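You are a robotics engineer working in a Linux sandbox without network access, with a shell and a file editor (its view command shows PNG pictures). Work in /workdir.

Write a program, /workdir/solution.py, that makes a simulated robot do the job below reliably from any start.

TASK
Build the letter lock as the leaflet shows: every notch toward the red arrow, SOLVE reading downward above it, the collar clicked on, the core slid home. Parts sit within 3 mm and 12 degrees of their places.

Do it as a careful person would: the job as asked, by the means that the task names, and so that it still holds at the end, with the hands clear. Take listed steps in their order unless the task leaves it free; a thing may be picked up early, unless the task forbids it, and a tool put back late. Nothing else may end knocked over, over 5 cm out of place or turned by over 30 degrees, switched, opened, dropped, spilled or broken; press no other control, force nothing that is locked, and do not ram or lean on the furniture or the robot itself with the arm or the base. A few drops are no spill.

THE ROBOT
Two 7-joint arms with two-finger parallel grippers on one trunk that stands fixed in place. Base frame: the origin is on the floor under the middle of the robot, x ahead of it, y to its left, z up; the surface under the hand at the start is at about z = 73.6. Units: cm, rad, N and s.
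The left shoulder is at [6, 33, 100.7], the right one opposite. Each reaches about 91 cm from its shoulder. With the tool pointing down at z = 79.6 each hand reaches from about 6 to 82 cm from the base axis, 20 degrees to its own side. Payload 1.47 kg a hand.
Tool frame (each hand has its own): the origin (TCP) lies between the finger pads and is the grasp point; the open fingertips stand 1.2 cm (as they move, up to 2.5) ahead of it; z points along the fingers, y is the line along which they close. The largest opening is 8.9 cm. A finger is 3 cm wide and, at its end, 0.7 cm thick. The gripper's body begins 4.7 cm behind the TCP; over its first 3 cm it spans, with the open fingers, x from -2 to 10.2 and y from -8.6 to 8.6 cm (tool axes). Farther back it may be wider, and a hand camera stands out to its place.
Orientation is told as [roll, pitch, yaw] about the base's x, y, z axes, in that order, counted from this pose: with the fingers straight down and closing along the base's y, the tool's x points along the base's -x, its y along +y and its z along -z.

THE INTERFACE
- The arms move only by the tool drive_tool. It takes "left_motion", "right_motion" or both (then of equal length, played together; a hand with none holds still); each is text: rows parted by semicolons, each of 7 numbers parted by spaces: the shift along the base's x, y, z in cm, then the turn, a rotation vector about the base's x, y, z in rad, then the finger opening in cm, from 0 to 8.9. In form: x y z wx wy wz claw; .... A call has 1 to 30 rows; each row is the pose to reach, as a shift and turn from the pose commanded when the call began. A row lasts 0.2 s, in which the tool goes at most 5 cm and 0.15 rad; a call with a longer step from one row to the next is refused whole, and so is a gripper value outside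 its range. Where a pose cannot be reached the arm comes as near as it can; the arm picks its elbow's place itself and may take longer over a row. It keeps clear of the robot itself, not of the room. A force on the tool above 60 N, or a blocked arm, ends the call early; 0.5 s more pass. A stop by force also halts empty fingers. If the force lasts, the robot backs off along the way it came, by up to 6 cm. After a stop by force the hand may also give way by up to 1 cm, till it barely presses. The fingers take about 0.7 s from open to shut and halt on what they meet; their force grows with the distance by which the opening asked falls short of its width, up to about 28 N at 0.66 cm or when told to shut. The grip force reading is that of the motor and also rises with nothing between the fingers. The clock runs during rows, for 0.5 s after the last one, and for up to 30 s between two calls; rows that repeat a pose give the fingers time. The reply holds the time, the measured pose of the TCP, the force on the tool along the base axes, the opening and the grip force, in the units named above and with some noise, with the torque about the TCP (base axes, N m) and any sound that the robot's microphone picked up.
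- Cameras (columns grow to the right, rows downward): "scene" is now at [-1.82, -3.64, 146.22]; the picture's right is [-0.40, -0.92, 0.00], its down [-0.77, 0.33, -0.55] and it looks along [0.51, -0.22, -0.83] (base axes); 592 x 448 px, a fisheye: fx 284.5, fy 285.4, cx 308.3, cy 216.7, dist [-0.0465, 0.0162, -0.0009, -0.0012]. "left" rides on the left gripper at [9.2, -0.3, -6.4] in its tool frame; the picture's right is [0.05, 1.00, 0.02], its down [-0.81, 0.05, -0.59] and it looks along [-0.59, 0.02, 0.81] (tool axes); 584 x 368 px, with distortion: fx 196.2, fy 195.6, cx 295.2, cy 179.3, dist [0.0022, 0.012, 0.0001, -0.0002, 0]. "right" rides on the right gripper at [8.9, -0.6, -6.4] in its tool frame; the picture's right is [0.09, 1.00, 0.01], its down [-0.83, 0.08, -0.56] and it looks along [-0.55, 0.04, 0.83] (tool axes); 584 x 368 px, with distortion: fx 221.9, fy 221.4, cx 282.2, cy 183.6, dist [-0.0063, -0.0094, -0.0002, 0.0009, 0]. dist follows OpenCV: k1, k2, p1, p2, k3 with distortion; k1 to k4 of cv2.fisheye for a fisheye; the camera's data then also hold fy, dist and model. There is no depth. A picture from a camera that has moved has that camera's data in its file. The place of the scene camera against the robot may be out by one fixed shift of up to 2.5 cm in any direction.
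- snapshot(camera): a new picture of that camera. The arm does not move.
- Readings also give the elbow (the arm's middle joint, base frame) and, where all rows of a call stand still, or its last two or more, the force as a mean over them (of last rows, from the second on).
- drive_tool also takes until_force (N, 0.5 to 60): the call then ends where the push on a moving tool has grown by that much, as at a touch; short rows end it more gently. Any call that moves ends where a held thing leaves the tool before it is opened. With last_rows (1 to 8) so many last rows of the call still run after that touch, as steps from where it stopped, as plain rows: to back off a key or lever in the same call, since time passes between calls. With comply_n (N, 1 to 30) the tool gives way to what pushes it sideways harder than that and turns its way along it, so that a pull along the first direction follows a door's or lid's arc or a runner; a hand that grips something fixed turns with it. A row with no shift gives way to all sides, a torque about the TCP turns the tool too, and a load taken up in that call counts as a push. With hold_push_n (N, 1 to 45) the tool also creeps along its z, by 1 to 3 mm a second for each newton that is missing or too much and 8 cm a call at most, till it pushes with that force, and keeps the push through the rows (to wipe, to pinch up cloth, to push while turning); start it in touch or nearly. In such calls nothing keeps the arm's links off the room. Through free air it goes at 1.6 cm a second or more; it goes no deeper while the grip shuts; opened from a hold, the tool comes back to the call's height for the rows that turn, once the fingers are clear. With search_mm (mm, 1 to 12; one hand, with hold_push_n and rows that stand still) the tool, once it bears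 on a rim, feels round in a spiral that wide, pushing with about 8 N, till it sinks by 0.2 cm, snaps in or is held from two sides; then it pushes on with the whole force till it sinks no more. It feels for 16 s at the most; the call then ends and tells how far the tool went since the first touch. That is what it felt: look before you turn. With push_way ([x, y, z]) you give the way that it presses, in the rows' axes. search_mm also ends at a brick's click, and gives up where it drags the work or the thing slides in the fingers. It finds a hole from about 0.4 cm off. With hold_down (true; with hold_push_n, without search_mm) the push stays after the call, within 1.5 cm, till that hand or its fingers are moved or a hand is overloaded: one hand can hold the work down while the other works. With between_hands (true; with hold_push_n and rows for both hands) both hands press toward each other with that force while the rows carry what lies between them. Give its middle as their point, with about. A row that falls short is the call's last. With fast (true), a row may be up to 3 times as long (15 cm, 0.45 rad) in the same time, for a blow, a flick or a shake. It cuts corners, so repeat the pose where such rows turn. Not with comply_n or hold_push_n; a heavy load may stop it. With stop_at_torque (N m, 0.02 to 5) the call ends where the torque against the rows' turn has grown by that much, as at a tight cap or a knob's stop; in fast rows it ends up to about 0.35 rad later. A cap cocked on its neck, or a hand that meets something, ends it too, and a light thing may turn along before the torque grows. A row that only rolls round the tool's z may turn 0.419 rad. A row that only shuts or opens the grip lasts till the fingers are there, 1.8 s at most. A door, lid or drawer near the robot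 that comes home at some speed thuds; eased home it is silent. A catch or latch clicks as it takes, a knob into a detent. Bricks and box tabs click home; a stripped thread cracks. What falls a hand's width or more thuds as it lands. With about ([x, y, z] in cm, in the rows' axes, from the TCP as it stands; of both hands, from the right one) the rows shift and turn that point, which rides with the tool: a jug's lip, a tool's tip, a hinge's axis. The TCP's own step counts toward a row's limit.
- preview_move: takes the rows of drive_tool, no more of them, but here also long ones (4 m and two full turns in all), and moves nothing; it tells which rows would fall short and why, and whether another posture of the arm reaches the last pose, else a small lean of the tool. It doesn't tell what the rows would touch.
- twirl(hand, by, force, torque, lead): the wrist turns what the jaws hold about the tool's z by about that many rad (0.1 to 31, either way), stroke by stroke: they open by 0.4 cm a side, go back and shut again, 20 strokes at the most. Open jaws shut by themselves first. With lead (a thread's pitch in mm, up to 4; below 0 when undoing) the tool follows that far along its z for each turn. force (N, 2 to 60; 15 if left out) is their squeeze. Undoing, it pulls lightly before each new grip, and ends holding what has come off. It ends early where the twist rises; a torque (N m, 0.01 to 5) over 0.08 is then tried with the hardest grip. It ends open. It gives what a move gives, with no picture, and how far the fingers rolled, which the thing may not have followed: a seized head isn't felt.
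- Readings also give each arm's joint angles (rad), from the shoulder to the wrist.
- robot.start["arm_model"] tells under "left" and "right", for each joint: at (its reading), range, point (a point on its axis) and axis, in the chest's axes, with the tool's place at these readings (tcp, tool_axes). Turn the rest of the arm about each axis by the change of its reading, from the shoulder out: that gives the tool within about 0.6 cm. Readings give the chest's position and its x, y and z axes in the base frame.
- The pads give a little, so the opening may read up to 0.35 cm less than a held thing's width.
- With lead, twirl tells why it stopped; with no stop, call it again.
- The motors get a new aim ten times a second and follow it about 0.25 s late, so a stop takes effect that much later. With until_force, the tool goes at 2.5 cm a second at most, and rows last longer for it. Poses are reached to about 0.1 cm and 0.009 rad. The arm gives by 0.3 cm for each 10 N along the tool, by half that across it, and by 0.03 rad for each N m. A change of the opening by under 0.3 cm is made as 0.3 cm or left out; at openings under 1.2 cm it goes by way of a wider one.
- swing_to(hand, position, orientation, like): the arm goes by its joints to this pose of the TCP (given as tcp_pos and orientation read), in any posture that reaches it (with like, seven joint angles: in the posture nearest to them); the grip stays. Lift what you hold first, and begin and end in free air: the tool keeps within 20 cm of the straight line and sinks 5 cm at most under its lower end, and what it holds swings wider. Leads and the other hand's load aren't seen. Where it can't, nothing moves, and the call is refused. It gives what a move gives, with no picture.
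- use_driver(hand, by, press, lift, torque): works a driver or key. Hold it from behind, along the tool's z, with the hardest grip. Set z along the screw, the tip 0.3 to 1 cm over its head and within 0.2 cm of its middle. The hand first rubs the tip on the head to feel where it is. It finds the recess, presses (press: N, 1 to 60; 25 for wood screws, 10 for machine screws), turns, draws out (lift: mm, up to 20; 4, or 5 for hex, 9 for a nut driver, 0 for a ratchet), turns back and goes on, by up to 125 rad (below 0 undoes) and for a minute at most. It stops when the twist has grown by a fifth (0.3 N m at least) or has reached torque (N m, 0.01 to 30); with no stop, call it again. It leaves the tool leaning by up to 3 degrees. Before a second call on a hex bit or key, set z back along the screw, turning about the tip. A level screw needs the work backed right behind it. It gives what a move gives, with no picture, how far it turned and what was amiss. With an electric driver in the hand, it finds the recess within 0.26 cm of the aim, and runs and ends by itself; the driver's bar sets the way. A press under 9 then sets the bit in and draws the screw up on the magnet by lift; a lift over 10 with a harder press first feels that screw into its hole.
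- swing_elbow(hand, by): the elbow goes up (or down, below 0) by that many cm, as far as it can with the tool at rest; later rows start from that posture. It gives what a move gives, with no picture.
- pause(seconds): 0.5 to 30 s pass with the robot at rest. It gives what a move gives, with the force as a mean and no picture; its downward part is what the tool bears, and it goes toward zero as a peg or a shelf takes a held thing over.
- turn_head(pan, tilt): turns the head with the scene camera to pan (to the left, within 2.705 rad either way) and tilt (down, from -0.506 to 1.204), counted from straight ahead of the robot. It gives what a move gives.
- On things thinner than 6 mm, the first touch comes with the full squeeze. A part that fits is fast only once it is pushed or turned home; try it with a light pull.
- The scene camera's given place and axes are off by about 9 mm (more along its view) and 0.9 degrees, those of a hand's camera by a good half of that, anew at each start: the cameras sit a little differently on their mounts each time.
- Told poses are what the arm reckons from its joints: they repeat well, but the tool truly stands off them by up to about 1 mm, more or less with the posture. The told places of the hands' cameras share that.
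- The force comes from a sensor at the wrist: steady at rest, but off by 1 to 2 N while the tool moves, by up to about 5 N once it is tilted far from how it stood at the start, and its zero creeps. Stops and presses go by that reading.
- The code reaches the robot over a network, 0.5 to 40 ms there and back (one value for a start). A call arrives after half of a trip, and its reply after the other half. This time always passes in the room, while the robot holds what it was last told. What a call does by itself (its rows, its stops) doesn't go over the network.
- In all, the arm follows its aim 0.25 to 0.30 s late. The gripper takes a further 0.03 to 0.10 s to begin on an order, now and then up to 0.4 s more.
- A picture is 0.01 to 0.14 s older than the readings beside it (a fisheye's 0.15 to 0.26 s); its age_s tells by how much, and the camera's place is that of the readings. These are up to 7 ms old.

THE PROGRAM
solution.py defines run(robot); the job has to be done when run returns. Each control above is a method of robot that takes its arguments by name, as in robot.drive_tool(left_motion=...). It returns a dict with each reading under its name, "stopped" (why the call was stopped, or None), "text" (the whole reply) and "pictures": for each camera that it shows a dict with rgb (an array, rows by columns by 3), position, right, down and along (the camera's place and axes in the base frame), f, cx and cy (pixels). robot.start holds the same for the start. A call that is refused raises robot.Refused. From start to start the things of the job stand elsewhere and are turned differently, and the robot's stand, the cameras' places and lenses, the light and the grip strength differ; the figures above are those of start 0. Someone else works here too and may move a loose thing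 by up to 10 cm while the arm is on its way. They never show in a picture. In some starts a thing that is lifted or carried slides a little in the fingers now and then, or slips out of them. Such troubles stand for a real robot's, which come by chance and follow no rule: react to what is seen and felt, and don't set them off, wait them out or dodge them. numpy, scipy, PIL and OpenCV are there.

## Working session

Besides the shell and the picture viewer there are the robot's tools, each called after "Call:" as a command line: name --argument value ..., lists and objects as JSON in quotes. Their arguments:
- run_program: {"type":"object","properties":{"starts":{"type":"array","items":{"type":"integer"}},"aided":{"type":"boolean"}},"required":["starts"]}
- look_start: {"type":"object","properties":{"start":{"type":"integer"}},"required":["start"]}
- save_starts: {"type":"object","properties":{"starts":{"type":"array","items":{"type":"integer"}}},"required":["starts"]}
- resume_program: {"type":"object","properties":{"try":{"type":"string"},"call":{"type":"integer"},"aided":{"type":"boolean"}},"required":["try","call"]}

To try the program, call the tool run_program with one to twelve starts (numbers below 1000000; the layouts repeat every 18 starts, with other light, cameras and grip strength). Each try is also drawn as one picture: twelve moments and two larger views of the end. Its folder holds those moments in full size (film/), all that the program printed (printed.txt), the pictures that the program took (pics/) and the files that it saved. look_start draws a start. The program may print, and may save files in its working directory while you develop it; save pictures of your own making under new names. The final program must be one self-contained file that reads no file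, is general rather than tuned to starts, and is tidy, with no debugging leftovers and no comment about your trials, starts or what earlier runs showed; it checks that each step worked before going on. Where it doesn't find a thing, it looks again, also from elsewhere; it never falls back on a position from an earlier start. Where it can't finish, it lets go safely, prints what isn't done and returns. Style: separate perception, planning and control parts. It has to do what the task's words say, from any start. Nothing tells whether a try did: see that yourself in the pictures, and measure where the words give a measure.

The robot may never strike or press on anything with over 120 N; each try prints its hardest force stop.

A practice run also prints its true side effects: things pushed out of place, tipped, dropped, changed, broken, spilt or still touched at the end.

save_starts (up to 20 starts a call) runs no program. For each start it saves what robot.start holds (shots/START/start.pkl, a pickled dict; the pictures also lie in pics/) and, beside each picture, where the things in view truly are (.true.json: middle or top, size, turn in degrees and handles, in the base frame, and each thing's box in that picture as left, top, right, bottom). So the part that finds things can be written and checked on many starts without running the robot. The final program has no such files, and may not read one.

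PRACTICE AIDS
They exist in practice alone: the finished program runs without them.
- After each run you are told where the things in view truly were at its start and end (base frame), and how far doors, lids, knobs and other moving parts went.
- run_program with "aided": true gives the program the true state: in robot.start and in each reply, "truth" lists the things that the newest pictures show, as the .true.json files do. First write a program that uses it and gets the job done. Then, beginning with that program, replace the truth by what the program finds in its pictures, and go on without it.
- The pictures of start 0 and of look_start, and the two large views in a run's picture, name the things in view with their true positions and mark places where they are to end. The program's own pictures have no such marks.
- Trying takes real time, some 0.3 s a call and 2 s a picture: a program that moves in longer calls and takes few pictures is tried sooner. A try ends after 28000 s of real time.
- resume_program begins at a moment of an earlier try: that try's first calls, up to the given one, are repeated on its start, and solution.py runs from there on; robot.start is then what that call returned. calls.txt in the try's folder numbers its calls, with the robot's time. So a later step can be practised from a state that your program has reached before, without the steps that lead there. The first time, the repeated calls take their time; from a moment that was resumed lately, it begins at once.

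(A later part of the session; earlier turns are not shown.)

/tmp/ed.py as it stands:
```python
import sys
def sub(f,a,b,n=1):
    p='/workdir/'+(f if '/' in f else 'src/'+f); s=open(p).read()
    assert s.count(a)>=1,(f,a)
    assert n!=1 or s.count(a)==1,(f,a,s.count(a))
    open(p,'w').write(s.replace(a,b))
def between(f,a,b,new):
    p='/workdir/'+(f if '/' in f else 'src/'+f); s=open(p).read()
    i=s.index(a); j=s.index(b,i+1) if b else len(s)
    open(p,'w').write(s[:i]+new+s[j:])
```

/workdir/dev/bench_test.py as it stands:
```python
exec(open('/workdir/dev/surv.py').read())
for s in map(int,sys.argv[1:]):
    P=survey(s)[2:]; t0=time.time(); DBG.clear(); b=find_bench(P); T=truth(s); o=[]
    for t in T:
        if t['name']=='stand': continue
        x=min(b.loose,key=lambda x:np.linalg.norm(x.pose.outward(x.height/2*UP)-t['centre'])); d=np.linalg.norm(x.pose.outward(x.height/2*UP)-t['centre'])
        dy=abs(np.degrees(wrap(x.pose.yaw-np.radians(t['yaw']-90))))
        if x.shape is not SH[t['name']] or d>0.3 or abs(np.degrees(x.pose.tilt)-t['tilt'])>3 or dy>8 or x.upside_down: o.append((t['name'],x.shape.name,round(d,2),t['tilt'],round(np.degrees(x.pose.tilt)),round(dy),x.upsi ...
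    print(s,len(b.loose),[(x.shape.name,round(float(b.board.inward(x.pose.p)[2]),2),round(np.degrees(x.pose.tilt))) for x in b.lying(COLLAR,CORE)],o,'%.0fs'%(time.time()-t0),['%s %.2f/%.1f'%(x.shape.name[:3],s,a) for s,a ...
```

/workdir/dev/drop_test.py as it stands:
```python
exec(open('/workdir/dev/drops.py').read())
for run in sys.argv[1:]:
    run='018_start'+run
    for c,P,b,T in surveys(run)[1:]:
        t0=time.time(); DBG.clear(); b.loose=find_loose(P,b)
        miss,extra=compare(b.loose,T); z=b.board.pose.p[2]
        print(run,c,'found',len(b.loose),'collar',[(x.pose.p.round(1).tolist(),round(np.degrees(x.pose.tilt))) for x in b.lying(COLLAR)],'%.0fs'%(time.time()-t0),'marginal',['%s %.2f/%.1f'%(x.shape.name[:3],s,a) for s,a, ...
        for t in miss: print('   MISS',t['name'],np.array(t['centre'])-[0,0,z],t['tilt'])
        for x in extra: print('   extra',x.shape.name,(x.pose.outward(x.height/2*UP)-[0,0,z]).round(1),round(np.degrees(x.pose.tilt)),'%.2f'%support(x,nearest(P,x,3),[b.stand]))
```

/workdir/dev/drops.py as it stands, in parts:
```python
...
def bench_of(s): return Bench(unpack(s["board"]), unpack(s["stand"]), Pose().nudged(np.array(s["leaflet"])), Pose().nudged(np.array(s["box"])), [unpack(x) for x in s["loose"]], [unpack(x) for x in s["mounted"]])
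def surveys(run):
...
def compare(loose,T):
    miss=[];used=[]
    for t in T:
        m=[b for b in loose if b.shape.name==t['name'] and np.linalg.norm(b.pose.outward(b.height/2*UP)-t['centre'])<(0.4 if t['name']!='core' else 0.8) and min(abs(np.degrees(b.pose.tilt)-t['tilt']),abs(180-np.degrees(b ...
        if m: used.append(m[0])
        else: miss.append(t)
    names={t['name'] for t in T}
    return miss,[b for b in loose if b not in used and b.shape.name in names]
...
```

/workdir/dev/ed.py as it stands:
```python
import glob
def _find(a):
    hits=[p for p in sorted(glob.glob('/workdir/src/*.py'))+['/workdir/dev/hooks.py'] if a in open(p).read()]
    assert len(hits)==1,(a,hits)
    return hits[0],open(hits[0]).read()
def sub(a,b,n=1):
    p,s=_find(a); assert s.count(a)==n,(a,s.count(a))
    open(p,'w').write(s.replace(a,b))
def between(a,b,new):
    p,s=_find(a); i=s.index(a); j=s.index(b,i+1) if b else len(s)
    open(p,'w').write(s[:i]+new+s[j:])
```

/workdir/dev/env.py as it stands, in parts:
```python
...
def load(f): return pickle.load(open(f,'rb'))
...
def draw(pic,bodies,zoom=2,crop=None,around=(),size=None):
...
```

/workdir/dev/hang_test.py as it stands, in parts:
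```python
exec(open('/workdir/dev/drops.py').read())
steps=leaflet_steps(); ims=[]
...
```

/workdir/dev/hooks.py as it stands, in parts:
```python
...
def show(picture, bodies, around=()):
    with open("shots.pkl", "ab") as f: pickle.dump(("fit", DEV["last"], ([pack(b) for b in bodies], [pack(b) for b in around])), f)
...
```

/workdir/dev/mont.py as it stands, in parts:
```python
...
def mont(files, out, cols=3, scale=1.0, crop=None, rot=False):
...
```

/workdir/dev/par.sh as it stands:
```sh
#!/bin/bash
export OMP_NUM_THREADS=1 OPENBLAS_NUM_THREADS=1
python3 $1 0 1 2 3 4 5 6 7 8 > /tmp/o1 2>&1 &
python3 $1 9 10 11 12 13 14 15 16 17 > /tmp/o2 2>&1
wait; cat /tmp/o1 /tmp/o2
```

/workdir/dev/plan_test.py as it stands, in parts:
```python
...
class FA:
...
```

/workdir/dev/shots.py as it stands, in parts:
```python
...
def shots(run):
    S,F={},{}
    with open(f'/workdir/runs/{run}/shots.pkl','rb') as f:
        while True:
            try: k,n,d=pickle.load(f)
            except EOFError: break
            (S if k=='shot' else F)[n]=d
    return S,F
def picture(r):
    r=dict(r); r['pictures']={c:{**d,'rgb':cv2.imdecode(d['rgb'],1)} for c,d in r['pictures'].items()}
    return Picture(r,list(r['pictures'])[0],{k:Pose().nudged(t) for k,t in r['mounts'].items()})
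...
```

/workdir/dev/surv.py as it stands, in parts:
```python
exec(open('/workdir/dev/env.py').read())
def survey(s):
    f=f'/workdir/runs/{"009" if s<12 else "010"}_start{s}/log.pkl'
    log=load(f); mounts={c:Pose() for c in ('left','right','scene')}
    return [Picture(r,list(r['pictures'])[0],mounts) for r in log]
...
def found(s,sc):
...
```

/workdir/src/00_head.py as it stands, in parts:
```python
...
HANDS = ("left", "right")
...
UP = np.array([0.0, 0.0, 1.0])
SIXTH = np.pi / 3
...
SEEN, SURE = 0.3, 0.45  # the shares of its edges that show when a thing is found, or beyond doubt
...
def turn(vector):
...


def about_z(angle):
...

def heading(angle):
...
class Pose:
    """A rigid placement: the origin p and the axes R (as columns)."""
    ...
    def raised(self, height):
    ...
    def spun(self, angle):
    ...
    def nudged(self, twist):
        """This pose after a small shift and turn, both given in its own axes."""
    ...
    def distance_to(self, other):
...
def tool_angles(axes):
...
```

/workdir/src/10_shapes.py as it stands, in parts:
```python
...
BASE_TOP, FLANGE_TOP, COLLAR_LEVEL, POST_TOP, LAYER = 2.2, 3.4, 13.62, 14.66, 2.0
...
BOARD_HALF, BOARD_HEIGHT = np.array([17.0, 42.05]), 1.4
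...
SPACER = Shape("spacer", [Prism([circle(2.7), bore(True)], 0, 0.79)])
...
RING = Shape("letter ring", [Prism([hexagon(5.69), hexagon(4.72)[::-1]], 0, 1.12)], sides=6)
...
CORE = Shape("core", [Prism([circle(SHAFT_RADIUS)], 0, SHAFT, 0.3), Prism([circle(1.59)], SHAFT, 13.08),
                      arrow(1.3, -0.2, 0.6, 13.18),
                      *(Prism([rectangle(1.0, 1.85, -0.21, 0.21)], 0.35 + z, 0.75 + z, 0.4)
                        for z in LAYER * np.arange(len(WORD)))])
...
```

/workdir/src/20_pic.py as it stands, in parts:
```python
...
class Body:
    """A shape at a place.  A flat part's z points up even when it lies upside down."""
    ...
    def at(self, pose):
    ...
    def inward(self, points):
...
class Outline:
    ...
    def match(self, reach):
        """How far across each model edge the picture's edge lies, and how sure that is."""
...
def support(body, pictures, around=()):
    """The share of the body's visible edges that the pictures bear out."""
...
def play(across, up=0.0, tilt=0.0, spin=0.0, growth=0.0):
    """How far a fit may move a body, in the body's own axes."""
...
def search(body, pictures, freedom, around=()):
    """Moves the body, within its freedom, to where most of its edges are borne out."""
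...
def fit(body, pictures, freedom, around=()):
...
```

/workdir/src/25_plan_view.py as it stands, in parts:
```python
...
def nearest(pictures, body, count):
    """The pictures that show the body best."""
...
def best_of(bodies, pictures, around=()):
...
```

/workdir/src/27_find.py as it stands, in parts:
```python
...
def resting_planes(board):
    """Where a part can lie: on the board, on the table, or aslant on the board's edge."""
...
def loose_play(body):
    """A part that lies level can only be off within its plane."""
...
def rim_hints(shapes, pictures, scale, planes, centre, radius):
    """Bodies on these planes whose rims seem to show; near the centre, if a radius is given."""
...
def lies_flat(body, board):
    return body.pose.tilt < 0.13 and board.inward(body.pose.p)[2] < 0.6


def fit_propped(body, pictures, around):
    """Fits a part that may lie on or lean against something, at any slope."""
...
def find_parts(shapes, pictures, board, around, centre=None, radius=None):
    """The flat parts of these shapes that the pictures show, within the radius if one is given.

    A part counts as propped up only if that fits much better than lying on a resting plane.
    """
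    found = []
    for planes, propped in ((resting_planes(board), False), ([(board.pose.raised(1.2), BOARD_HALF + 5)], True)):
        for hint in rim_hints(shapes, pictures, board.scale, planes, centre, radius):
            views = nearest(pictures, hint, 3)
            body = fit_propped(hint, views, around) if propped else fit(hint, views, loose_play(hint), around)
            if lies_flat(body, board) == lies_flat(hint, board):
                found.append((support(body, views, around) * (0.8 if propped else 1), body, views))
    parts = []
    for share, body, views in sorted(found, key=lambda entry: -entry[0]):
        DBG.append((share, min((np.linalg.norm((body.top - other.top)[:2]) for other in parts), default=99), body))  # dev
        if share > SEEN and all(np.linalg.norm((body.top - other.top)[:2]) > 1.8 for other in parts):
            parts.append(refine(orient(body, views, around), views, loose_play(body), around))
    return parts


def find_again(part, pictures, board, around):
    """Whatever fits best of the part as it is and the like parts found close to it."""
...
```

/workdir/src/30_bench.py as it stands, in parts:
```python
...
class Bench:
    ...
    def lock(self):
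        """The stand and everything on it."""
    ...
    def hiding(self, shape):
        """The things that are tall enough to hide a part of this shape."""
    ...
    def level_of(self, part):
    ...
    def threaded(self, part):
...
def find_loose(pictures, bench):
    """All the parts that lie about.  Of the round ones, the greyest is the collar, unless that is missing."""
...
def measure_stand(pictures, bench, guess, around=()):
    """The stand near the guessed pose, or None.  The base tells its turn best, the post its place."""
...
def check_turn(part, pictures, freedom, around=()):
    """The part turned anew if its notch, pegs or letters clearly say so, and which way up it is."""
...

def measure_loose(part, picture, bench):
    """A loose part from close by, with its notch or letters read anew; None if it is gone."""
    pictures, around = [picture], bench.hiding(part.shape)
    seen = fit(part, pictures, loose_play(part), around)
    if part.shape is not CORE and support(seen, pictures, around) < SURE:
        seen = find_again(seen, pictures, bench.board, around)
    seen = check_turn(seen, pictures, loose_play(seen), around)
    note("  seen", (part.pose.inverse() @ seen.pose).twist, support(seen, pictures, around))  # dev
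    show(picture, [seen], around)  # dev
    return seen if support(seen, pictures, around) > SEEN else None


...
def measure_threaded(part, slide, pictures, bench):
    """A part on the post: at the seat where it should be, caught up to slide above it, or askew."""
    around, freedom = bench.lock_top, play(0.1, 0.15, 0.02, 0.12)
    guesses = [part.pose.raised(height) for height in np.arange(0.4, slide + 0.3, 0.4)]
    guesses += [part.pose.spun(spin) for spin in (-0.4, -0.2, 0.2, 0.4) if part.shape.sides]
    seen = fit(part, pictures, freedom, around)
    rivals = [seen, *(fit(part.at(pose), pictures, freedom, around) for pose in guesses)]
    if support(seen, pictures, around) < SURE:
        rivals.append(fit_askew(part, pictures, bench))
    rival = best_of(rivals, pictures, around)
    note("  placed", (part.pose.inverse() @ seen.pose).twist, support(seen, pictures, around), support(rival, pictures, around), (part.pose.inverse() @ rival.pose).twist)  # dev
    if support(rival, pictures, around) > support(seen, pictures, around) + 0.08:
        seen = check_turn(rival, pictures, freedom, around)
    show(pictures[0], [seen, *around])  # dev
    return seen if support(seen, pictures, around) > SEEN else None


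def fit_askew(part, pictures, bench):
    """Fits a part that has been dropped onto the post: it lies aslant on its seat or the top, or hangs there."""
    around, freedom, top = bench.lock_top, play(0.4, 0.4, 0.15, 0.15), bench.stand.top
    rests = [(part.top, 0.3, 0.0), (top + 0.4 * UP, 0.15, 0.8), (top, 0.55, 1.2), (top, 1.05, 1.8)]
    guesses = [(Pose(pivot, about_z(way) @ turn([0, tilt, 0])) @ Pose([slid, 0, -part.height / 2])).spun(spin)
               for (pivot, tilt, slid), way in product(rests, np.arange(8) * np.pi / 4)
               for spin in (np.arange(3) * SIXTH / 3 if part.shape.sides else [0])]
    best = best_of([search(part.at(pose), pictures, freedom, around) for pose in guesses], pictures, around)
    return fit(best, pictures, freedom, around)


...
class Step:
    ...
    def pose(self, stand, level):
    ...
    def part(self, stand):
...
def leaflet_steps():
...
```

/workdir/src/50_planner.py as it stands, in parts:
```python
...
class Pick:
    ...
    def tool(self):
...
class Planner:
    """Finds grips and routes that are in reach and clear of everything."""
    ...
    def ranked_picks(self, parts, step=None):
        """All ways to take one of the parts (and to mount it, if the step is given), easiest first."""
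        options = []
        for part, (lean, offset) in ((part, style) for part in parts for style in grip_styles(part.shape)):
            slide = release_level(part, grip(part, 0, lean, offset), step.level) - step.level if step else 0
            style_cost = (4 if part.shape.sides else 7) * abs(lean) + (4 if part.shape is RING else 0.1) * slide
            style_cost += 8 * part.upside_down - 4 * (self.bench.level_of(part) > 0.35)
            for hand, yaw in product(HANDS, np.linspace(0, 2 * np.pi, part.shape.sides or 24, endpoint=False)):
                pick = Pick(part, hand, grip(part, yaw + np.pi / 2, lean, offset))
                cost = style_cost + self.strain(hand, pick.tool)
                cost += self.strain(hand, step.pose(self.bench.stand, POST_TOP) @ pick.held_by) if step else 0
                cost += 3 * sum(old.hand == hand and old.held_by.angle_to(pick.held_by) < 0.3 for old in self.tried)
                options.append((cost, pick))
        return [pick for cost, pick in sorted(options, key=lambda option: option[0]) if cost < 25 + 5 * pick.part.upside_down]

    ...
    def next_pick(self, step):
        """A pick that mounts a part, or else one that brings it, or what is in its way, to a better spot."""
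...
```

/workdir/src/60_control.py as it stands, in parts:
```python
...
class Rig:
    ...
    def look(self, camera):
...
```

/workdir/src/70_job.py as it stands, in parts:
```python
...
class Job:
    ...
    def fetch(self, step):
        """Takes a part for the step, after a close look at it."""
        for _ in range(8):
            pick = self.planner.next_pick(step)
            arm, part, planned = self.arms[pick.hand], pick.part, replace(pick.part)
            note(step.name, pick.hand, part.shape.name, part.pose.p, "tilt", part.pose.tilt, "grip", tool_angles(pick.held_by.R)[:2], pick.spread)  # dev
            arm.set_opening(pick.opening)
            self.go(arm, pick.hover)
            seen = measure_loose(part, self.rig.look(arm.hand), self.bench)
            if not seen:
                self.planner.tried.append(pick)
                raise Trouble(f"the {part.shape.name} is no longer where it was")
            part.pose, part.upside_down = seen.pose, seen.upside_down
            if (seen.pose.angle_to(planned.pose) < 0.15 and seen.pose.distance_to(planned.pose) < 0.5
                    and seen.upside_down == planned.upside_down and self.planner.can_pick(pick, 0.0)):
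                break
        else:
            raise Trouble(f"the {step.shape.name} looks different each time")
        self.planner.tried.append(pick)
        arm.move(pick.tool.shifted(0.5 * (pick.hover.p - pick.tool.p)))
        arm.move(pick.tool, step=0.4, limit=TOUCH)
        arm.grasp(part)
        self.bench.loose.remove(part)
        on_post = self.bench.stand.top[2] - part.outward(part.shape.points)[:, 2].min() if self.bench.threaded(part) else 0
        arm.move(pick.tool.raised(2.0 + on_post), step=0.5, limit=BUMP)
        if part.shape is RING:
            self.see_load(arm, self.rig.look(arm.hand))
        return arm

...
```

View /tmp/a.png

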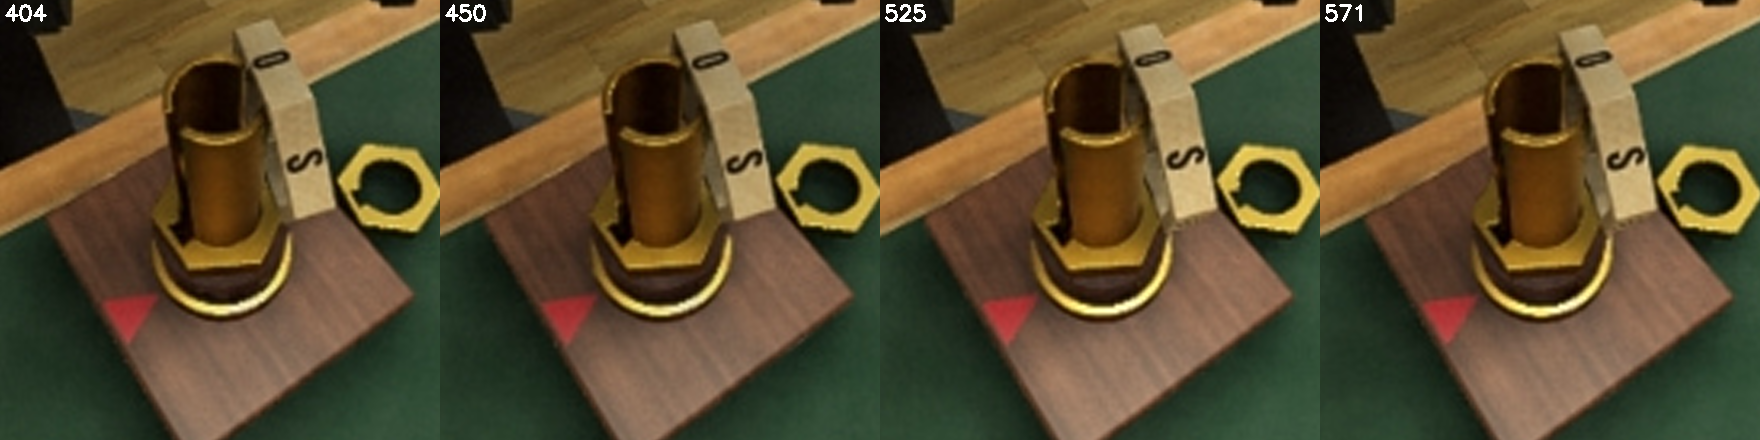

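```bash
cd /workdir && cat > /tmp/t.py <<'EOF'
exec(open('/workdir/dev/drops.py').read())
ims=[]
for c,P,b,T in surveys('023_start5'):
    if len(P)<13 or c<100: continue
    miss,extra=compare(b.loose+b.lock[1:],T)
    print(c,len(P),[(t['name'],b.board.inward(t['centre']).round(1),t['tilt']) for t in miss],[(x.shape.name,x.pose.p.round(1)) for x in extra if not b.threaded(x)])
    if len(ims)<3 or c>2300:
        x=Body(SPACER,Pose([72.8,-0.7,74.2]),b.scale)
        for p in nearest(P,x,3): ims.append(draw(p,[],crop=replace(x,scale=3.0),size=400))
mont(ims[:6],'/tmp/a.png',3)
EOF
python3 /tmp/t.py; head -20 runs/023_start5/log.txt | cut -c1-150
```

```text
149 14 [('spacer', array([19.7,  9.1, -0.6]), 9)] []
306 14 [('spacer', array([19.7,  9.1, -0.6]), 9)] []
490 14 [('spacer', array([19.7,  9.1, -0.6]), 9)] []
686 14 [('spacer', array([19.7,  9.1, -0.6]), 8), ('letter ring', array([19.9,  4.6, -0.1]), 166)] [('letter ring', array([74.2, -5. , 73.9]))]
803 14 [('spacer', array([19.7,  9.1, -0.6]), 8), ('letter ring', array([19.9,  4.6, -0.1]), 166)] [('letter ring', array([74.3, -5.1, 73.9]))]
912 14 [('spacer', array([19.7,  9.1, -0.6]), 8), ('letter ring', array([19.9,  4.6, -0.1]), 166)] [('letter ring', array([74.2, -5. , 74. ]))]
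1110 14 [('spacer', array([19.7,  9.1, -0.6]), 8), ('letter ring', array([20. ,  4.6, -0.1]), 166)] [('letter ring', array([74.2, -5.1, 74. ]))]
1277 14 [('spacer', array([19.7,  9.1, -0.6]), 8)] []
1407 14 [('spacer', array([19.7,  9.1, -0.6]), 8), ('letter ring', array([20. ,  4.6, -0.1]), 166)] [('letter ring', array([74.2, -5. , 74. ]))]
1537 14 [('spacer', array([19.7,  9.1, -0.6]), 8), ('letter ring', array([20. ,  4.6, -0.1]), 166)] [('letter ring', array([74.2, -5.1, 74. ]))]
1653 14 [('spacer', array([19.7,  9.1, -0.7]), 8), ('letter ring', array([20. ,  4.6, -0.1]), 166)] [('letter ring', array([74.3, -5.1, 74. ]))]
1751 14 [('spacer', array([19.7,  9.1, -0.7]), 8), ('letter ring', array([20. ,  4.6, -0.1]), 166)] [('letter ring', array([74.2, -5. , 73.9]))]
1869 14 [('spacer', array([19.7,  9.1, -0.7]), 8), ('letter ring', array([20. ,  4.6, -0.1]), 166)] [('letter ring', array([74.2, -5. , 74. ]))]
1915 14 [('spacer', array([19.7,  9.1, -0.7]), 8), ('letter ring', array([20. ,  4.6, -0.1]), 166)] [('letter ring', array([74.2, -5. , 74. ]))]
1978 14 [('spacer', array([19.7,  9.1, -0.7]), 8), ('letter ring', array([20. ,  4.6, -0.1]), 166)] [('letter ring', array([74.3, -5.1, 73.9]))]
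2079 14 [('spacer', array([19.7,  9.1, -0.7]), 8), ('letter ring', array([20. ,  4.6, -0.1]), 166)] [('letter ring', array([74.2, -5. , 74. ]))]
2168 14 [('spacer', array([19.7,  9.1, -0.7]), 8), ('letter ring', array([20. ,  4.6, -0.1]), 166)] [('letter ring', array([74.3, -5.1, 74. ]))]
2266 14 [('spacer', array([19.7,  9.1, -0.7]), 8)] []
2355 14 [('spacer', array([19.7,  9.1, -0.7]), 8), ('letter ring', array([20. ,  4.6, -0.1]), 166)] [('letter ring', array([74.2, -5. , 74. ]))]
[46] survey 17 of 17 [ 53.433 -18.512  75.31 ] 0.983
[46] spacer 1 right spacer [45.294 -5.265 75.31 ] tilt 0.000 grip [ 0.524 -0.   ] 1.300
[51]   seen [-0.032  0.004  0.004 -0.001 -0.001 -0.006] 0.700
[54]   gap 0.017 force [-0.5 -0.2  0.2] grip 21.000
[59] TROUBLE-DROP spacer [1.206 0.787 0.   ] 0.377
[60] SOUND thud
[60] TRUTH spacer ring [73.8 -0.7 75.6] 136.000 31
[60] TROUBLE spacer 1 the spacer is not between the fingers
[61] TRUTH spacer ring [72.8 -0.7 74.7] 143.000 9
[103]   stand [ 53.446 -18.526] [ 0.012 -0.014] -0.001 0.595
[103] survey 16 of 17 [ 53.446 -18.526  75.31 ] 0.983
[106]   stand [ 53.455 -18.53 ] [ 0.009 -0.004] 0.001 0.527
[106]   placed [-0.038  0.034  0.283 -0.004 -0.017 -0.031] 0.159 0.267 [-0.274  0.3    0.226 -0.089 -0.106 -1.221]
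[146]   stand [ 53.43  -18.525] [-0.025  0.005] -0.000 0.595
[146] survey 16 of 17 [ 53.43  -18.525  75.31 ] 0.983
[149]   stand [ 53.486 -18.547] [ 0.056 -0.021] -0.002 0.526
[149]   placed [-0.185  0.305 -0.134  0.001  0.001 -0.108] 0.212 0.212 [-0.185  0.305 -0.134  0.001  0.001 -0.108]
[149] spacer 1 right spacer [37.553  3.091 75.301] tilt 0.000 grip [ 1.047 -0.   ] 1.300
[154]   seen [-0.049 -0.013  0.008  0.001 -0.    -0.003] 0.666
[157]   gap 0.017 force [-0.6  0.2 -0.4] grip 21.900
```

View /tmp/a.png

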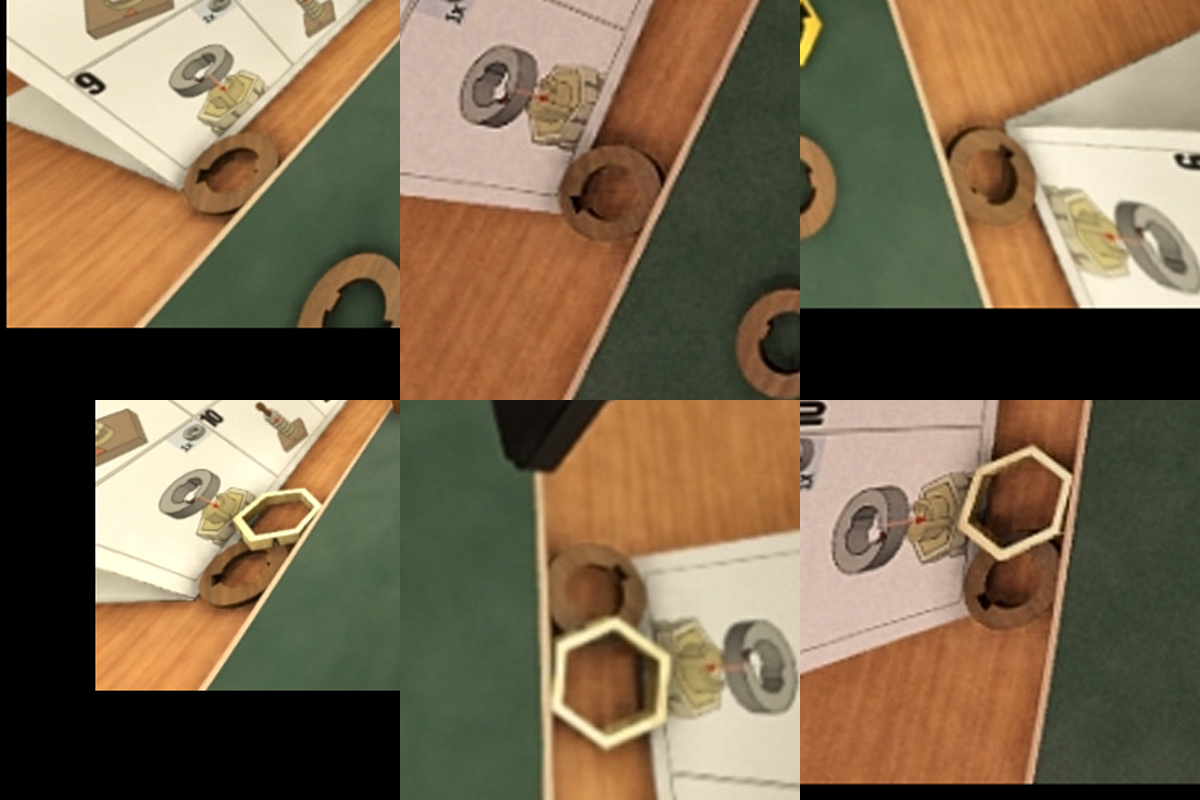

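```bash
cd /workdir; grep -n "flipped" src/28_letters.py
```

```text
49:    flipped, face = np.unravel_index(totals.argmax(), totals.shape)
50:    return replace(ring, pose=ring.pose.spun((-face if flipped else face) * SIXTH), upside_down=bool(flipped))
```

```bash
cd /workdir && python3 - <<'EOF'
exec(open('dev/ed.py').read())
between('    found = []\n    for planes, propped','    parts = []\n    for share','''    found = []
    aslant = [(board.pose.raised(1.2), BOARD_HALF + 5), (board.pose.raised(-0.8), BOARD_HALF + 12)]
    for planes, propped in ((resting_planes(board), False), (aslant, True)):
        for hint in rim_hints(shapes, pictures, board.scale, planes, centre, radius):
            if propped and any(share > 0.55 and body.pose.distance_to(hint.pose) < 2 for share, body, _ in found):
                continue
            views = nearest(pictures, hint, 3)
            body = fit_propped(hint, views, around) if propped else fit(hint, views, loose_play(hint), around)
            if lies_flat(body, board) == (lies_flat(hint, board) and not propped):
                found.append((support(body, views, around) * (0.8 if propped else 1), body, views))
''')
sub('return body.pose.tilt < 0.13 and','return body.pose.tilt < 0.1 and')
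between('    around, freedom, top = bench.lock_top, play(0.4','    best = best_of([search(part.at(pose)','''    around, freedom, top = bench.lock_top, play(0.4, 0.4, 0.15, 0.15), bench.stand.top
    rests = [(part.top, 0.0, 0.3, 0.0), (top + 0.4 * UP, 0.0, 0.15, 0.8),
             (top, 0.0, 0.55, 1.2), (top, 0.0, 1.05, 1.8), (top, 1.2, 1.35, 2.0)]
    guesses = [(Pose(pivot + out * heading(way), about_z(way) @ turn([0, tilt, 0])) @ Pose([slid, 0, -part.height / 2])).spun(spin)
               for (pivot, out, tilt, slid), way in product(rests, bench.stand.pose.yaw + np.arange(12) * SIXTH / 2)
               for spin in (np.arange(3) * SIXTH / 3 if part.shape.sides else [0])]
''')
between('def measure_loose','    note("  seen"','''def measure_loose(part, views, bench):
    """A loose part in the newest view, with its notch or letters read from all; None if it is gone."""
    pictures, around = views[-1:], bench.hiding(part.shape)
    seen = fit(part, pictures, loose_play(part), around)
    if part.shape is not CORE and support(seen, pictures, around) < SURE:
        seen = find_again(seen, pictures, bench.board, around)
    seen = check_turn(seen, views if part.shape is RING else pictures, loose_play(seen), around)
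''')
sub('    show(picture, [seen], around)  # dev','    show(views[-1], [seen], around)  # dev')
sub('''            seen = measure_loose(part, self.rig.look(arm.hand), self.bench)
''','''            views.append(self.rig.look(arm.hand))
            seen = measure_loose(part, views, self.bench)
''')
sub('''        for _ in range(8):
            pick =''','''        views = []
        for _ in range(8):
            pick =''')
sub("with its notch or letters read from all;","with a ring's letters read from all;")
EOF
cat > dev/post_test.py <<'EOF'
exec(open('/workdir/dev/drops.py').read())
import re
steps=leaflet_steps(); OUT=[]
def note(*a):
    if 'placed' in a[0]: OUT.append('%.2f/%.2f t%d'%(a[2],a[3],np.degrees(Pose().nudged(a[4]).tilt)))
for run in sys.argv[1:]:
    S,F=shots(run); ST=[ast.literal_eval(l) for l in open(f'/workdir/runs/{run}/states.txt')]; last=-99
    for l in open(f'/workdir/runs/{run}/log.txt'):
        m=re.match(r'\[(\d+)\] +(survey|placed)',l)
        if not m: continue
        c=int(m[1])
        if m[2]=='survey': last=c; continue
        if c-last>14: continue
        b=bench_of([s for n,k,s in ST if k<c][-1]); k=len(b.mounted); P=[picture(S[i]) for i in sorted(S) if last-42<i<=last]
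        V=[picture(S[c])]+nearest(P,Body(SPACER,Pose(b.stand.top),b.scale),2); b.stand=measure_stand(V[:1],b,b.stand,[steps[k].part(b.stand)]) or b.stand
        OUT.clear(); t0=time.time(); measure_threaded(steps[k].part(b.stand),POST_TOP-steps[k].level,V,b); t=time.time()-t0
        if k:
            b.mounted.pop(); x=fit(steps[k-1].part(b.stand),V,play(0.1,0.15,0.02,0.12),b.lock_top); OUT.append('| prev %.2f (%.2f)'%(support(x,V,b.lock_top),support(x,V[:1],b.lock_top)))
        print(run,c,steps[k].name,*OUT,'%.0fs'%t)
EOF
export OMP_NUM_THREADS=1 OPENBLAS_NUM_THREADS=1; (python3 dev/post_test.py 023_start2 023_start11 > /tmp/o1 2>&1 &  python3 dev/post_test.py 023_start5 023_start16 >/tmp/o2 2>&1; wait); cat /tmp/o1 /tmp/o2
```

```text
023_start2 166 ring E 0.32/0.34 t11 | prev 0.55 (0.52) 6s
023_start2 404 ring V 0.25/0.47 t84 | prev 0.42 (0.49) 6s
023_start2 450 ring V 0.24/0.50 t84 | prev 0.43 (0.49) 6s
023_start2 525 ring V 0.22/0.50 t85 | prev 0.36 (0.49) 6s
023_start2 571 ring V 0.24/0.46 t85 | prev 0.42 (0.48) 6s
023_start2 1130 ring S 0.19/0.60 t0 | prev 0.26 (0.22) 6s
023_start2 1218 collar 0.15/0.27 t48 | prev 0.59 (0.50) 2s
023_start2 1264 collar 0.19/0.23 t46 | prev 0.60 (0.50) 2s
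023_start2 1310 collar 0.18/0.20 t35 | prev 0.58 (0.52) 2s
023_start2 1356 collar 0.16/0.29 t46 | prev 0.60 (0.55) 2s
023_start2 1402 collar 0.17/0.22 t45 | prev 0.60 (0.51) 2s
023_start2 1448 collar 0.19/0.22 t12 | prev 0.60 (0.53) 2s
023_start2 1494 collar 0.16/0.21 t39 | prev 0.58 (0.52) 2s
023_start2 1540 collar 0.18/0.24 t52 | prev 0.61 (0.54) 2s
023_start2 1628 collar 0.16/0.18 t87 | prev 0.59 (0.53) 2s
023_start2 1681 collar 0.17/0.21 t20 | prev 0.58 (0.53) 2s
023_start11 355 ring V 0.35/0.57 t19 | prev 0.39 (0.42) 6s
023_start11 804 ring O 0.24/0.59 t9 | prev 0.39 (0.25) 6s
023_start11 1147 core 0.20/0.21 t0 | prev 0.58 (0.47) 3s
023_start5 106 spacer 1 0.26/0.26 t2 3s
023_start5 149 spacer 1 0.21/0.24 t12 3s
023_start5 1826 spacer 5 0.23/0.23 t30 | prev 0.60 (0.63) 2s
023_start5 1869 spacer 5 0.22/0.29 t27 | prev 0.59 (0.60) 2s
023_start5 1915 spacer 5 0.22/0.36 t74 | prev 0.61 (0.61) 2s
023_start5 1978 spacer 5 0.24/0.28 t9 | prev 0.61 (0.63) 2s
023_start5 2033 spacer 5 0.19/0.23 t10 | prev 0.61 (0.64) 2s
023_start5 2079 spacer 5 0.24/0.32 t74 | prev 0.62 (0.65) 2s
023_start5 2125 spacer 5 0.23/0.29 t13 | prev 0.61 (0.63) 2s
023_start5 2168 spacer 5 0.24/0.29 t13 | prev 0.62 (0.64) 2s
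023_start5 2220 spacer 5 0.22/0.37 t74 | prev 0.63 (0.64) 2s
023_start5 2266 spacer 5 0.23/0.29 t18 | prev 0.61 (0.63) 2s
023_start5 2309 spacer 5 0.24/0.29 t16 | prev 0.61 (0.62) 2s
023_start5 2355 spacer 5 0.25/0.27 t12 | prev 0.61 (0.63) 2s
023_start16 165 ring E 0.35/0.59 t20 | prev 0.45 (0.53) 7s
023_start16 560 ring L 0.29/0.54 t20 | prev 0.33 (0.32) 6s
```

```bash
cd /workdir && python3 - <<'EOF'
exec(open('dev/ed.py').read())
sub('''    show(pictures[0], [seen, *around])  # dev
    return seen if support(seen, pictures, around) > SEEN else None''','''    show(pictures[0], [seen, *around])  # dev
    return seen if support(seen, pictures, around) > 0.9 * SURE else None''')
EOF
cat > /tmp/t.py <<'EOF'
exec(open('/workdir/dev/plan_test.py').read()); exec(open('/workdir/dev/drops.py').read())
start=load('/workdir/shots/5/start.pkl'); steps=leaflet_steps()
for c,P,b,T in surveys('023_start5'):
    if c not in map(int,sys.argv[1:]): continue
    t0=time.time(); b.loose=find_loose(P,b)
    miss,extra=compare(b.loose+b.lock[1:],T)
    print(c,'%.0fs'%(time.time()-t0),[(t['name'],b.board.inward(t['centre']).round(1),t['tilt']) for t in miss],[(x.shape.name,x.pose.p.round(1)) for x in extra if not b.threaded(x)])
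    arms={h:FA(start,h,b.board) for h in HANDS}; pl=Planner(arms,b)
    b.loose=[x for x in b.loose if x.shape is not SPACER or x.pose.p[0]>70]
    try: pk=pl.next_pick(steps[12]); print('  pick',pk.part.shape.name,pk.hand,tool_angles(pk.tool.R),pk.spread)
    except Trouble as e: print('  ',e)
EOF
export OMP_NUM_THREADS=1 OPENBLAS_NUM_THREADS=1; (python3 /tmp/t.py 149 306 490 > /tmp/o1 2>&1 &  python3 /tmp/t.py 686 803 912 >/tmp/o2 2>&1; wait); cat /tmp/o1 /tmp/o2;  (python3 dev/drop_test.py 0 4 6 > /tmp/o1 2>&1 &  python3 dev/drop_test.py 7 11 13 >/tmp/o2 2>&1; wait); cat /tmp/o1 /tmp/o2
```

```text
149 24s [] []
  pick spacer right [ 0.148  0.159 -0.002] 1.3
306 22s [] []
  pick spacer right [0.133 0.146 0.018] 1.3
490 25s [] []
  pick spacer right [0.14  0.152 0.02 ] 1.3
686 25s [('spacer', array([19.7,  9.1, -0.6]), 8)] []
   no spacer can be found
803 26s [('spacer', array([19.7,  9.1, -0.6]), 8)] []
   no spacer can be found
912 24s [('spacer', array([19.7,  9.1, -0.6]), 8)] []
   no spacer can be found
018_start0 142 found 17 collar [([49.5, -19.6, 77.4], 1)] 30s marginal []
018_start0 227 found 17 collar [([49.5, -19.6, 77.2], 0)] 32s marginal []
018_start0 312 found 17 collar [([49.6, -19.6, 77.4], 4)] 40s marginal ['spa 0.36/3.7', 'col 0.36/8.0']
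018_start0 402 found 17 collar [([49.5, -19.6, 77.4], 2)] 34s marginal []
018_start4 145 found 17 collar [([43.2, 0.8, 75.9], 11)] 29s marginal ['col 0.36/99.0', 'col 0.32/3.7']
018_start4 234 found 17 collar [([43.2, 0.8, 75.9], 10)] 32s marginal ['col 0.29/3.7']
018_start4 320 found 17 collar [([43.0, 0.8, 75.5], 0)] 31s marginal ['col 0.31/3.7']
018_start4 413 found 17 collar [([43.8, 0.9, 75.9], 12)] 35s marginal ['spa 0.36/3.2', 'col 0.34/99.0', 'col 0.29/3.1']
018_start6 142 found 17 collar [([46.4, -16.6, 76.3], 0)] 35s marginal []
018_start6 234 found 16 collar [([46.4, -16.6, 76.3], 0)] 36s marginal []
018_start6 317 found 16 collar [([46.4, -16.6, 76.3], 0)] 35s marginal ['tum 0.34/10.9']
018_start6 413 found 15 collar [([46.4, -16.6, 76.3], 0)] 31s marginal []
018_start7 143 found 17 collar [([52.1, -4.0, 76.0], 0)] 34s marginal []
018_start7 223 found 17 collar [([52.1, -4.1, 76.0], 0)] 32s marginal []
018_start7 306 found 17 collar [([52.2, -4.1, 76.0], 0)] 33s marginal []
018_start7 400 found 16 collar [([52.1, -4.0, 76.0], 0)] 32s marginal []
   MISS spacer [ 47.    -22.7     0.265] 180
018_start11 142 found 16 collar [([36.5, 0.2, 74.6], 0)] 30s marginal []
   MISS spacer [47.1   16.8    1.459] 163
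018_start11 221 found 17 collar [([36.4, 0.2, 74.6], 0)] 27s marginal ['spa 0.33/1.9']
018_start11 300 found 16 collar [([36.4, 0.2, 74.6], 0)] 34s marginal ['spa 0.35/6.1']
   MISS spacer [46.7   16.5    1.259] 155
018_start11 393 found 16 collar [([36.5, 0.2, 74.6], 0)] 34s marginal ['tum 0.32/5.9', 'spa 0.30/2.6']
   MISS spacer [46.6   16.2    1.259] 157
018_start13 143 found 16 collar [([43.4, 6.3, 75.8], 0)] 27s marginal []
   MISS letter ring [ 27.3   -10.1   -74.877] 0
018_start13 225 found 16 collar [([43.4, 6.3, 75.8], 0)] 20s marginal []
   MISS letter ring [ 27.3   -10.1   -74.877] 0
018_start13 307 found 16 collar [([43.4, 6.3, 75.8], 0)] 21s marginal []
   MISS letter ring [ 27.3   -10.1   -74.877] 0
018_start13 407 found 15 collar [([43.4, 6.3, 75.8], 0)] 29s marginal []
   MISS tumbler [52.2   13.6   13.423] 59
   MISS letter ring [ 27.3   -10.1   -74.877] 0
```

```bash
cd /workdir; python3 - <<'EOF'
exec(open('dev/ed.py').read())
sub('- 4 * (self.bench.level_of(part) > 0.35)','- 10 * (self.bench.level_of(part) > 0.35)')
EOF
for s in 11 16; do grep -A7 "TROUBLE\|CAUGHT" runs/023_start$s/log.txt | grep -v "stand\|  held\|  tumbler\|SOUND\|  seen\| fed\|letters\|survey\|^--" | cut -c1-175; done
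```

```text
[65]  CAUGHT [-0.024  0.035 10.363] m 10.522 s 3.831 [0. 0.] 0.000 [0.3 0.  0.2]
[70]  CAUGHT [-0.027  0.037 10.35 ] m 10.522 s 3.738 [ 0.091 -0.042] 0.000 [0.2 0.3 0.2]
[80] TRUTH spacer ring [44.4  7.6 78.1] -86.000 0
[83]   placed [ 0.021  0.035 -0.012 -0.008 -0.015 -0.   ] 0.574 0.574 [ 0.021  0.035 -0.012 -0.008 -0.015 -0.   ]
[135]  CAUGHT [-0.018  0.078  0.979] m 1.075 s 0.000 [0. 0.] 0.000 [ 0.6 -0.3 -0.5]
[140]  CAUGHT [-0.065  0.026  0.991] m 1.075 s 0.005 [-0.018  0.078] 0.000 [ 0.2  0.2 -0.6]
[145]  CAUGHT [ 0.002 -0.012  0.948] m 1.075 s 0.000 [-0.083  0.104] 0.020 [ 0.9 -0.2  0.1]
[150]  CAUGHT [ 0.034 -0.054  0.976] m 1.075 s 0.000 [-0.175  0.144] -0.020 [ 0.9 -0.1  0.2]
[155]  CAUGHT [0.025 0.002 0.93 ] m 1.075 s 0.000 [-0.141  0.09 ] 0.000 [ 0.5  0.3 -0.2]
[160]  CAUGHT [-0.025 -0.011  0.973] m 1.075 s 0.006 [-0.05   0.047] 0.040 [ 0.1 -0.1  0. ]
[165]  CAUGHT [-0.003  0.019  1.091] m 1.075 s 0.000 [-0.102  0.182] -0.040 [ 0.2 -0.2  0.1]
[192] TROUBLE-DROP spacer [-0.065  0.311  0.   ] -0.026
[193] TRUTH spacer ring [37.7 15.1 76. ] 142.000 153
[193] TROUBLE spacer 2 the spacer is not between the fingers
[236] spacer 2 left spacer [37.814 14.895 75.761] tilt 0.480 grip [-1.571 -0.   ] 1.300
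[244]   gap 0.027 force [ 0.1  0.7 -0.2] grip 16.900
[308] TROUBLE-DROP letter ring [ 0.24  -0.063  0.   ] 0.281
[309] TROUBLE ring V the letter ring is not between the fingers
[355]   placed [ 0.022  0.071 -0.089  0.01  -0.006  0.041] 0.343 0.569 [-0.047  0.461  1.086 -0.307  0.259  2.24 ]
[355]  NOT SEATED
[355] ring V left letter ring [44.834  7.439 81.515] tilt 0.322 grip [ 0.524 -0.45 ] 1.300
[420] TROUBLE-DROP spacer [1.494 0.115 0.   ] 0.308
[421] TRUTH spacer ring [54.4  5.7 74.9] -144.000 180
[421] TROUBLE spacer 3 the spacer is not between the fingers
[464] spacer 3 right spacer [ 55.047 -25.762  74.673] tilt 0.000 grip [ 0.524 -0.   ] 1.300
[472]   gap 0.027 force [-0.3  0.4 -0.2] grip 16.500
[504] TROUBLE tumbler 3 the tumbler is not between the fingers
[547] tumbler 3 left tumbler [55.866 44.981 74.321] tilt 0.504 grip [-0.524 -0.   ] 1.300
[555]   gap 0.040 force [-0.4  0.5  3. ] grip 22.400
[560] TROUBLE-DROP tumbler [-0.355  1.472  0.   ] 0.144
[561] TRUTH brass tumbler [34.  20.4 75.3] 144.000 176
[561] TROUBLE tumbler 3 the tumbler is not between the fingers
[604] tumbler 3 left tumbler [34.098 20.291 74.627] tilt 0.001 grip [ 0.524 -0.   ] 1.300
[612]   gap 0.040 force [0.3 0.6 0.3] grip 21.900
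[623]  CAUGHT [-0.087 -0.057  5.919] m 6.046 s 0.000 [0. 0.] 0.000 [-0.1  0.9 -0.3]
[636]   placed [-0.053  0.012  0.027  0.009 -0.003  0.003] 0.505 0.508 [-0.059  0.013  0.054  0.011 -0.009  0.008]
[636] ring L right letter ring [ 50.005 -15.38   74.662] tilt 0.000 grip [ 2.618 -0.   ] 1.300
[687]  CAUGHT [ 0.049 -0.021  4.82 ] m 4.915 s 0.126 [0. 0.] 0.000 [ 0.   0.2 -1.6]
[692]  CAUGHT [-0.082 -0.051  4.828] m 4.915 s 0.114 [0.094 0.033] 0.000 [-0.3  0.1 -1.4]
[705]   placed [-0.042 -0.032  0.029  0.001 -0.002  0.   ] 0.577 0.577 [-0.042 -0.032  0.029  0.001 -0.002  0.   ]
[705] tumbler 4 left tumbler [58.4   19.119 74.645] tilt 0.001 grip [-1.571  0.25 ] 1.300
[757] TROUBLE-DROP letter ring [ 0.275 -0.728  0.   ] 0.177
[758] TROUBLE ring O the letter ring is not between the fingers
[804]   placed [ 0.08  -0.058 -0.101 -0.002  0.012 -0.018] 0.249 0.585 [-0.48  -0.389  1.007  0.187 -0.017 -1.863]
[804]  NOT SEATED
[804] ring O left letter ring [43.968  7.158 85.174] tilt 0.162 grip [ 2.618 -0.   ] 1.300
[845] TROUBLE-DROP spacer [-0.332  0.169  0.   ] -0.223
[846] TRUTH spacer ring [32.9 11.7 74.9] 84.000 180
[846] TROUBLE spacer 5 the spacer is not between the fingers
[889] spacer 5 left spacer [32.909 11.691 74.643] tilt 0.000 grip [-0.785 -0.   ] 1.300
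[897]   gap 0.027 force [ 0.3  0.8 -0.5] grip 22.400
[936]  CAUGHT [0.106 0.067 2.118] m 2.308 s 0.000 [0. 0.] 0.000 [ 1.8  1.7 -2. ]
[949]   placed [-0.053  0.033  0.054 -0.009  0.013  0.016] 0.446 0.520 [-1.264  0.157  2.179 -0.877 -0.033  2.937]
[949] ring S right letter ring [ 59.622 -17.389  74.653] tilt 0.001 grip [-2.618 -0.   ] 1.300
[972] TROUBLE-DROP letter ring [-0.852  0.769  0.   ] 0.222
[973] TRUTH letter ring [36.8  5.9 76.3] -7.000 24
[973] TROUBLE ring S the letter ring is not between the fingers
[1016] ring S left letter ring [36.981  5.925 75.865] tilt 0.409 grip [-2.618 -0.   ] 1.300
[1024]   gap 0.043 force [ 0.9  0.7 -0.7] grip 22.000
[1037]  CAUGHT [-0.013 -0.032  0.883] m 1.075 s 0.000 [0. 0.] 0.000 [ 0.8  0.7 -0.7]
[1042]  CAUGHT [-0.01   0.006  0.997] m 1.075 s 0.000 [ 0.091 -0.041] 0.000 [0.7 1.  0.1]
[1100] TROUBLE-DROP core [-1.251 -1.324  0.   ] -0.122
[1101] TROUBLE core the core is not between the fingers
[1147]   placed [ 0.063 -0.032 -0.08   0.012 -0.006  0.003] 0.204 0.213 [ 0.031 -0.005  0.248  0.011 -0.003 -0.02 ]
[1237]  CAUGHT [ 0.074  0.009 10.498] m 10.522 s 0.000 [0. 0.] 0.000 [ 0.9  0.6 -0.2]
[1251]   placed [ 0.03   0.017 -0.067  0.003  0.025  0.065] 0.406 0.406 [ 0.03   0.017 -0.067  0.003  0.025  0.065]
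[118] TROUBLE-DROP letter ring [ 0.288 -0.248  0.   ] 0.106
[119] TROUBLE ring E the letter ring is not between the fingers
[165]   placed [ 0.002  0.112  0.198  0.014 -0.007 -0.048] 0.356 0.595 [0.408 0.258 0.619 0.031 0.383 0.984]
[165]  NOT SEATED
[165] ring E right letter ring [42.52   1.251 80.944] tilt 0.368 grip [2.618 0.25 ] 1.300
[308] TROUBLE ring V the letter ring is not between the fingers
[352] ring V right letter ring [ 39.502 -31.952  76.321] tilt 0.001 grip [0.524 0.54 ] 1.300
[360]   gap 0.026 force [ 0.2 -0.1 -0.3] grip 27.300
[367] TROUBLE-DROP letter ring [2.006 0.43  0.   ] -0.072
[368] TRUTH letter ring [64.9  0.2 76.1] 23.000 3
[368] TROUBLE ring V the letter ring is not between the fingers
[411] ring V right letter ring [ 54.326 -27.539  76.323] tilt 0.000 grip [1.571 0.54 ] 1.300
[419]   gap 0.026 force [-0.1 -0.1 -0.2] grip 27.500
[513] TROUBLE-DROP letter ring [-0.337  0.541  0.   ] 0.180
[514] TROUBLE ring L the letter ring is not between the fingers
[560]   placed [-0.103  0.103 -0.224 -0.006 -0.011 -0.022] 0.290 0.536 [-0.362  0.293  0.654  0.203 -0.379 -2.125]
[560]  NOT SEATED
[560] ring L left letter ring [42.451  1.651 84.806] tilt 0.353 grip [-0.524 -0.   ] 1.300
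[660] TROUBLE-DROP letter ring [0.497 1.072 0.   ] -0.042
[661] TRUTH letter ring [42.  14.8 76.8] -20.000 0
[661] TROUBLE ring O the letter ring is not between the fingers
[704] ring O left letter ring [41.927 14.785 76.339] tilt 0.000 grip [-1.571 -0.   ] 1.300
[712]   gap 0.006 force [ 0.3 -0.7 -0.1] grip 27.300
```

```bash
cd /workdir && sed -i "s/or dy>8 or/or (dy>8 and x.shape is not RING) or/" dev/bench_test.py && bash dev/par.sh dev/bench_test.py
```

```text
0 17 [('core', 0.0, 0), ('collar', 0.0, 0)] [] 31s []
1 17 [('core', 0.0, 0), ('collar', 0.0, 0)] [('tumbler', 'tumbler', np.float64(0.34), 0, 0, 0, False)] 36s []
2 17 [('core', 0.0, 0), ('collar', 0.0, 0)] [] 32s []
3 17 [('core', 0.0, 0), ('collar', 0.0, 0)] [] 42s []
4 17 [('core', 0.0, 0), ('collar', 0.0, 0)] [] 35s []
5 17 [('core', 0.0, 0), ('collar', 0.0, 0)] [] 33s []
6 17 [('core', 0.0, 0), ('collar', -0.25, 24)] [] 44s []
7 17 [('core', 0.0, 0), ('collar', 0.0, 0)] [] 33s []
8 17 [('core', 0.0, 0), ('collar', 0.0, 0)] [] 33s []
9 17 [('core', 0.0, 0), ('collar', 0.0, 0)] [] 30s []
10 17 [('core', 0.0, 0), ('collar', -0.08, 30)] [] 33s []
11 17 [('core', 0.0, 0), ('collar', 0.0, 0)] [] 37s []
12 17 [('core', 0.0, 0), ('collar', 0.0, 0)] [] 32s []
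13 17 [('core', 0.0, 0), ('collar', 0.0, 0)] [] 57s ['spa 0.35/12.5']
14 17 [('core', 0.0, 0), ('collar', 0.0, 0)] [] 43s []
15 17 [('collar', 0.0, 0), ('core', -0.34, 57)] [] 37s []
16 17 [('core', 0.0, 0), ('collar', 0.0, 0)] [] 29s []
17 17 [('core', 0.0, 0), ('collar', 0.0, 0)] [] 33s []
```

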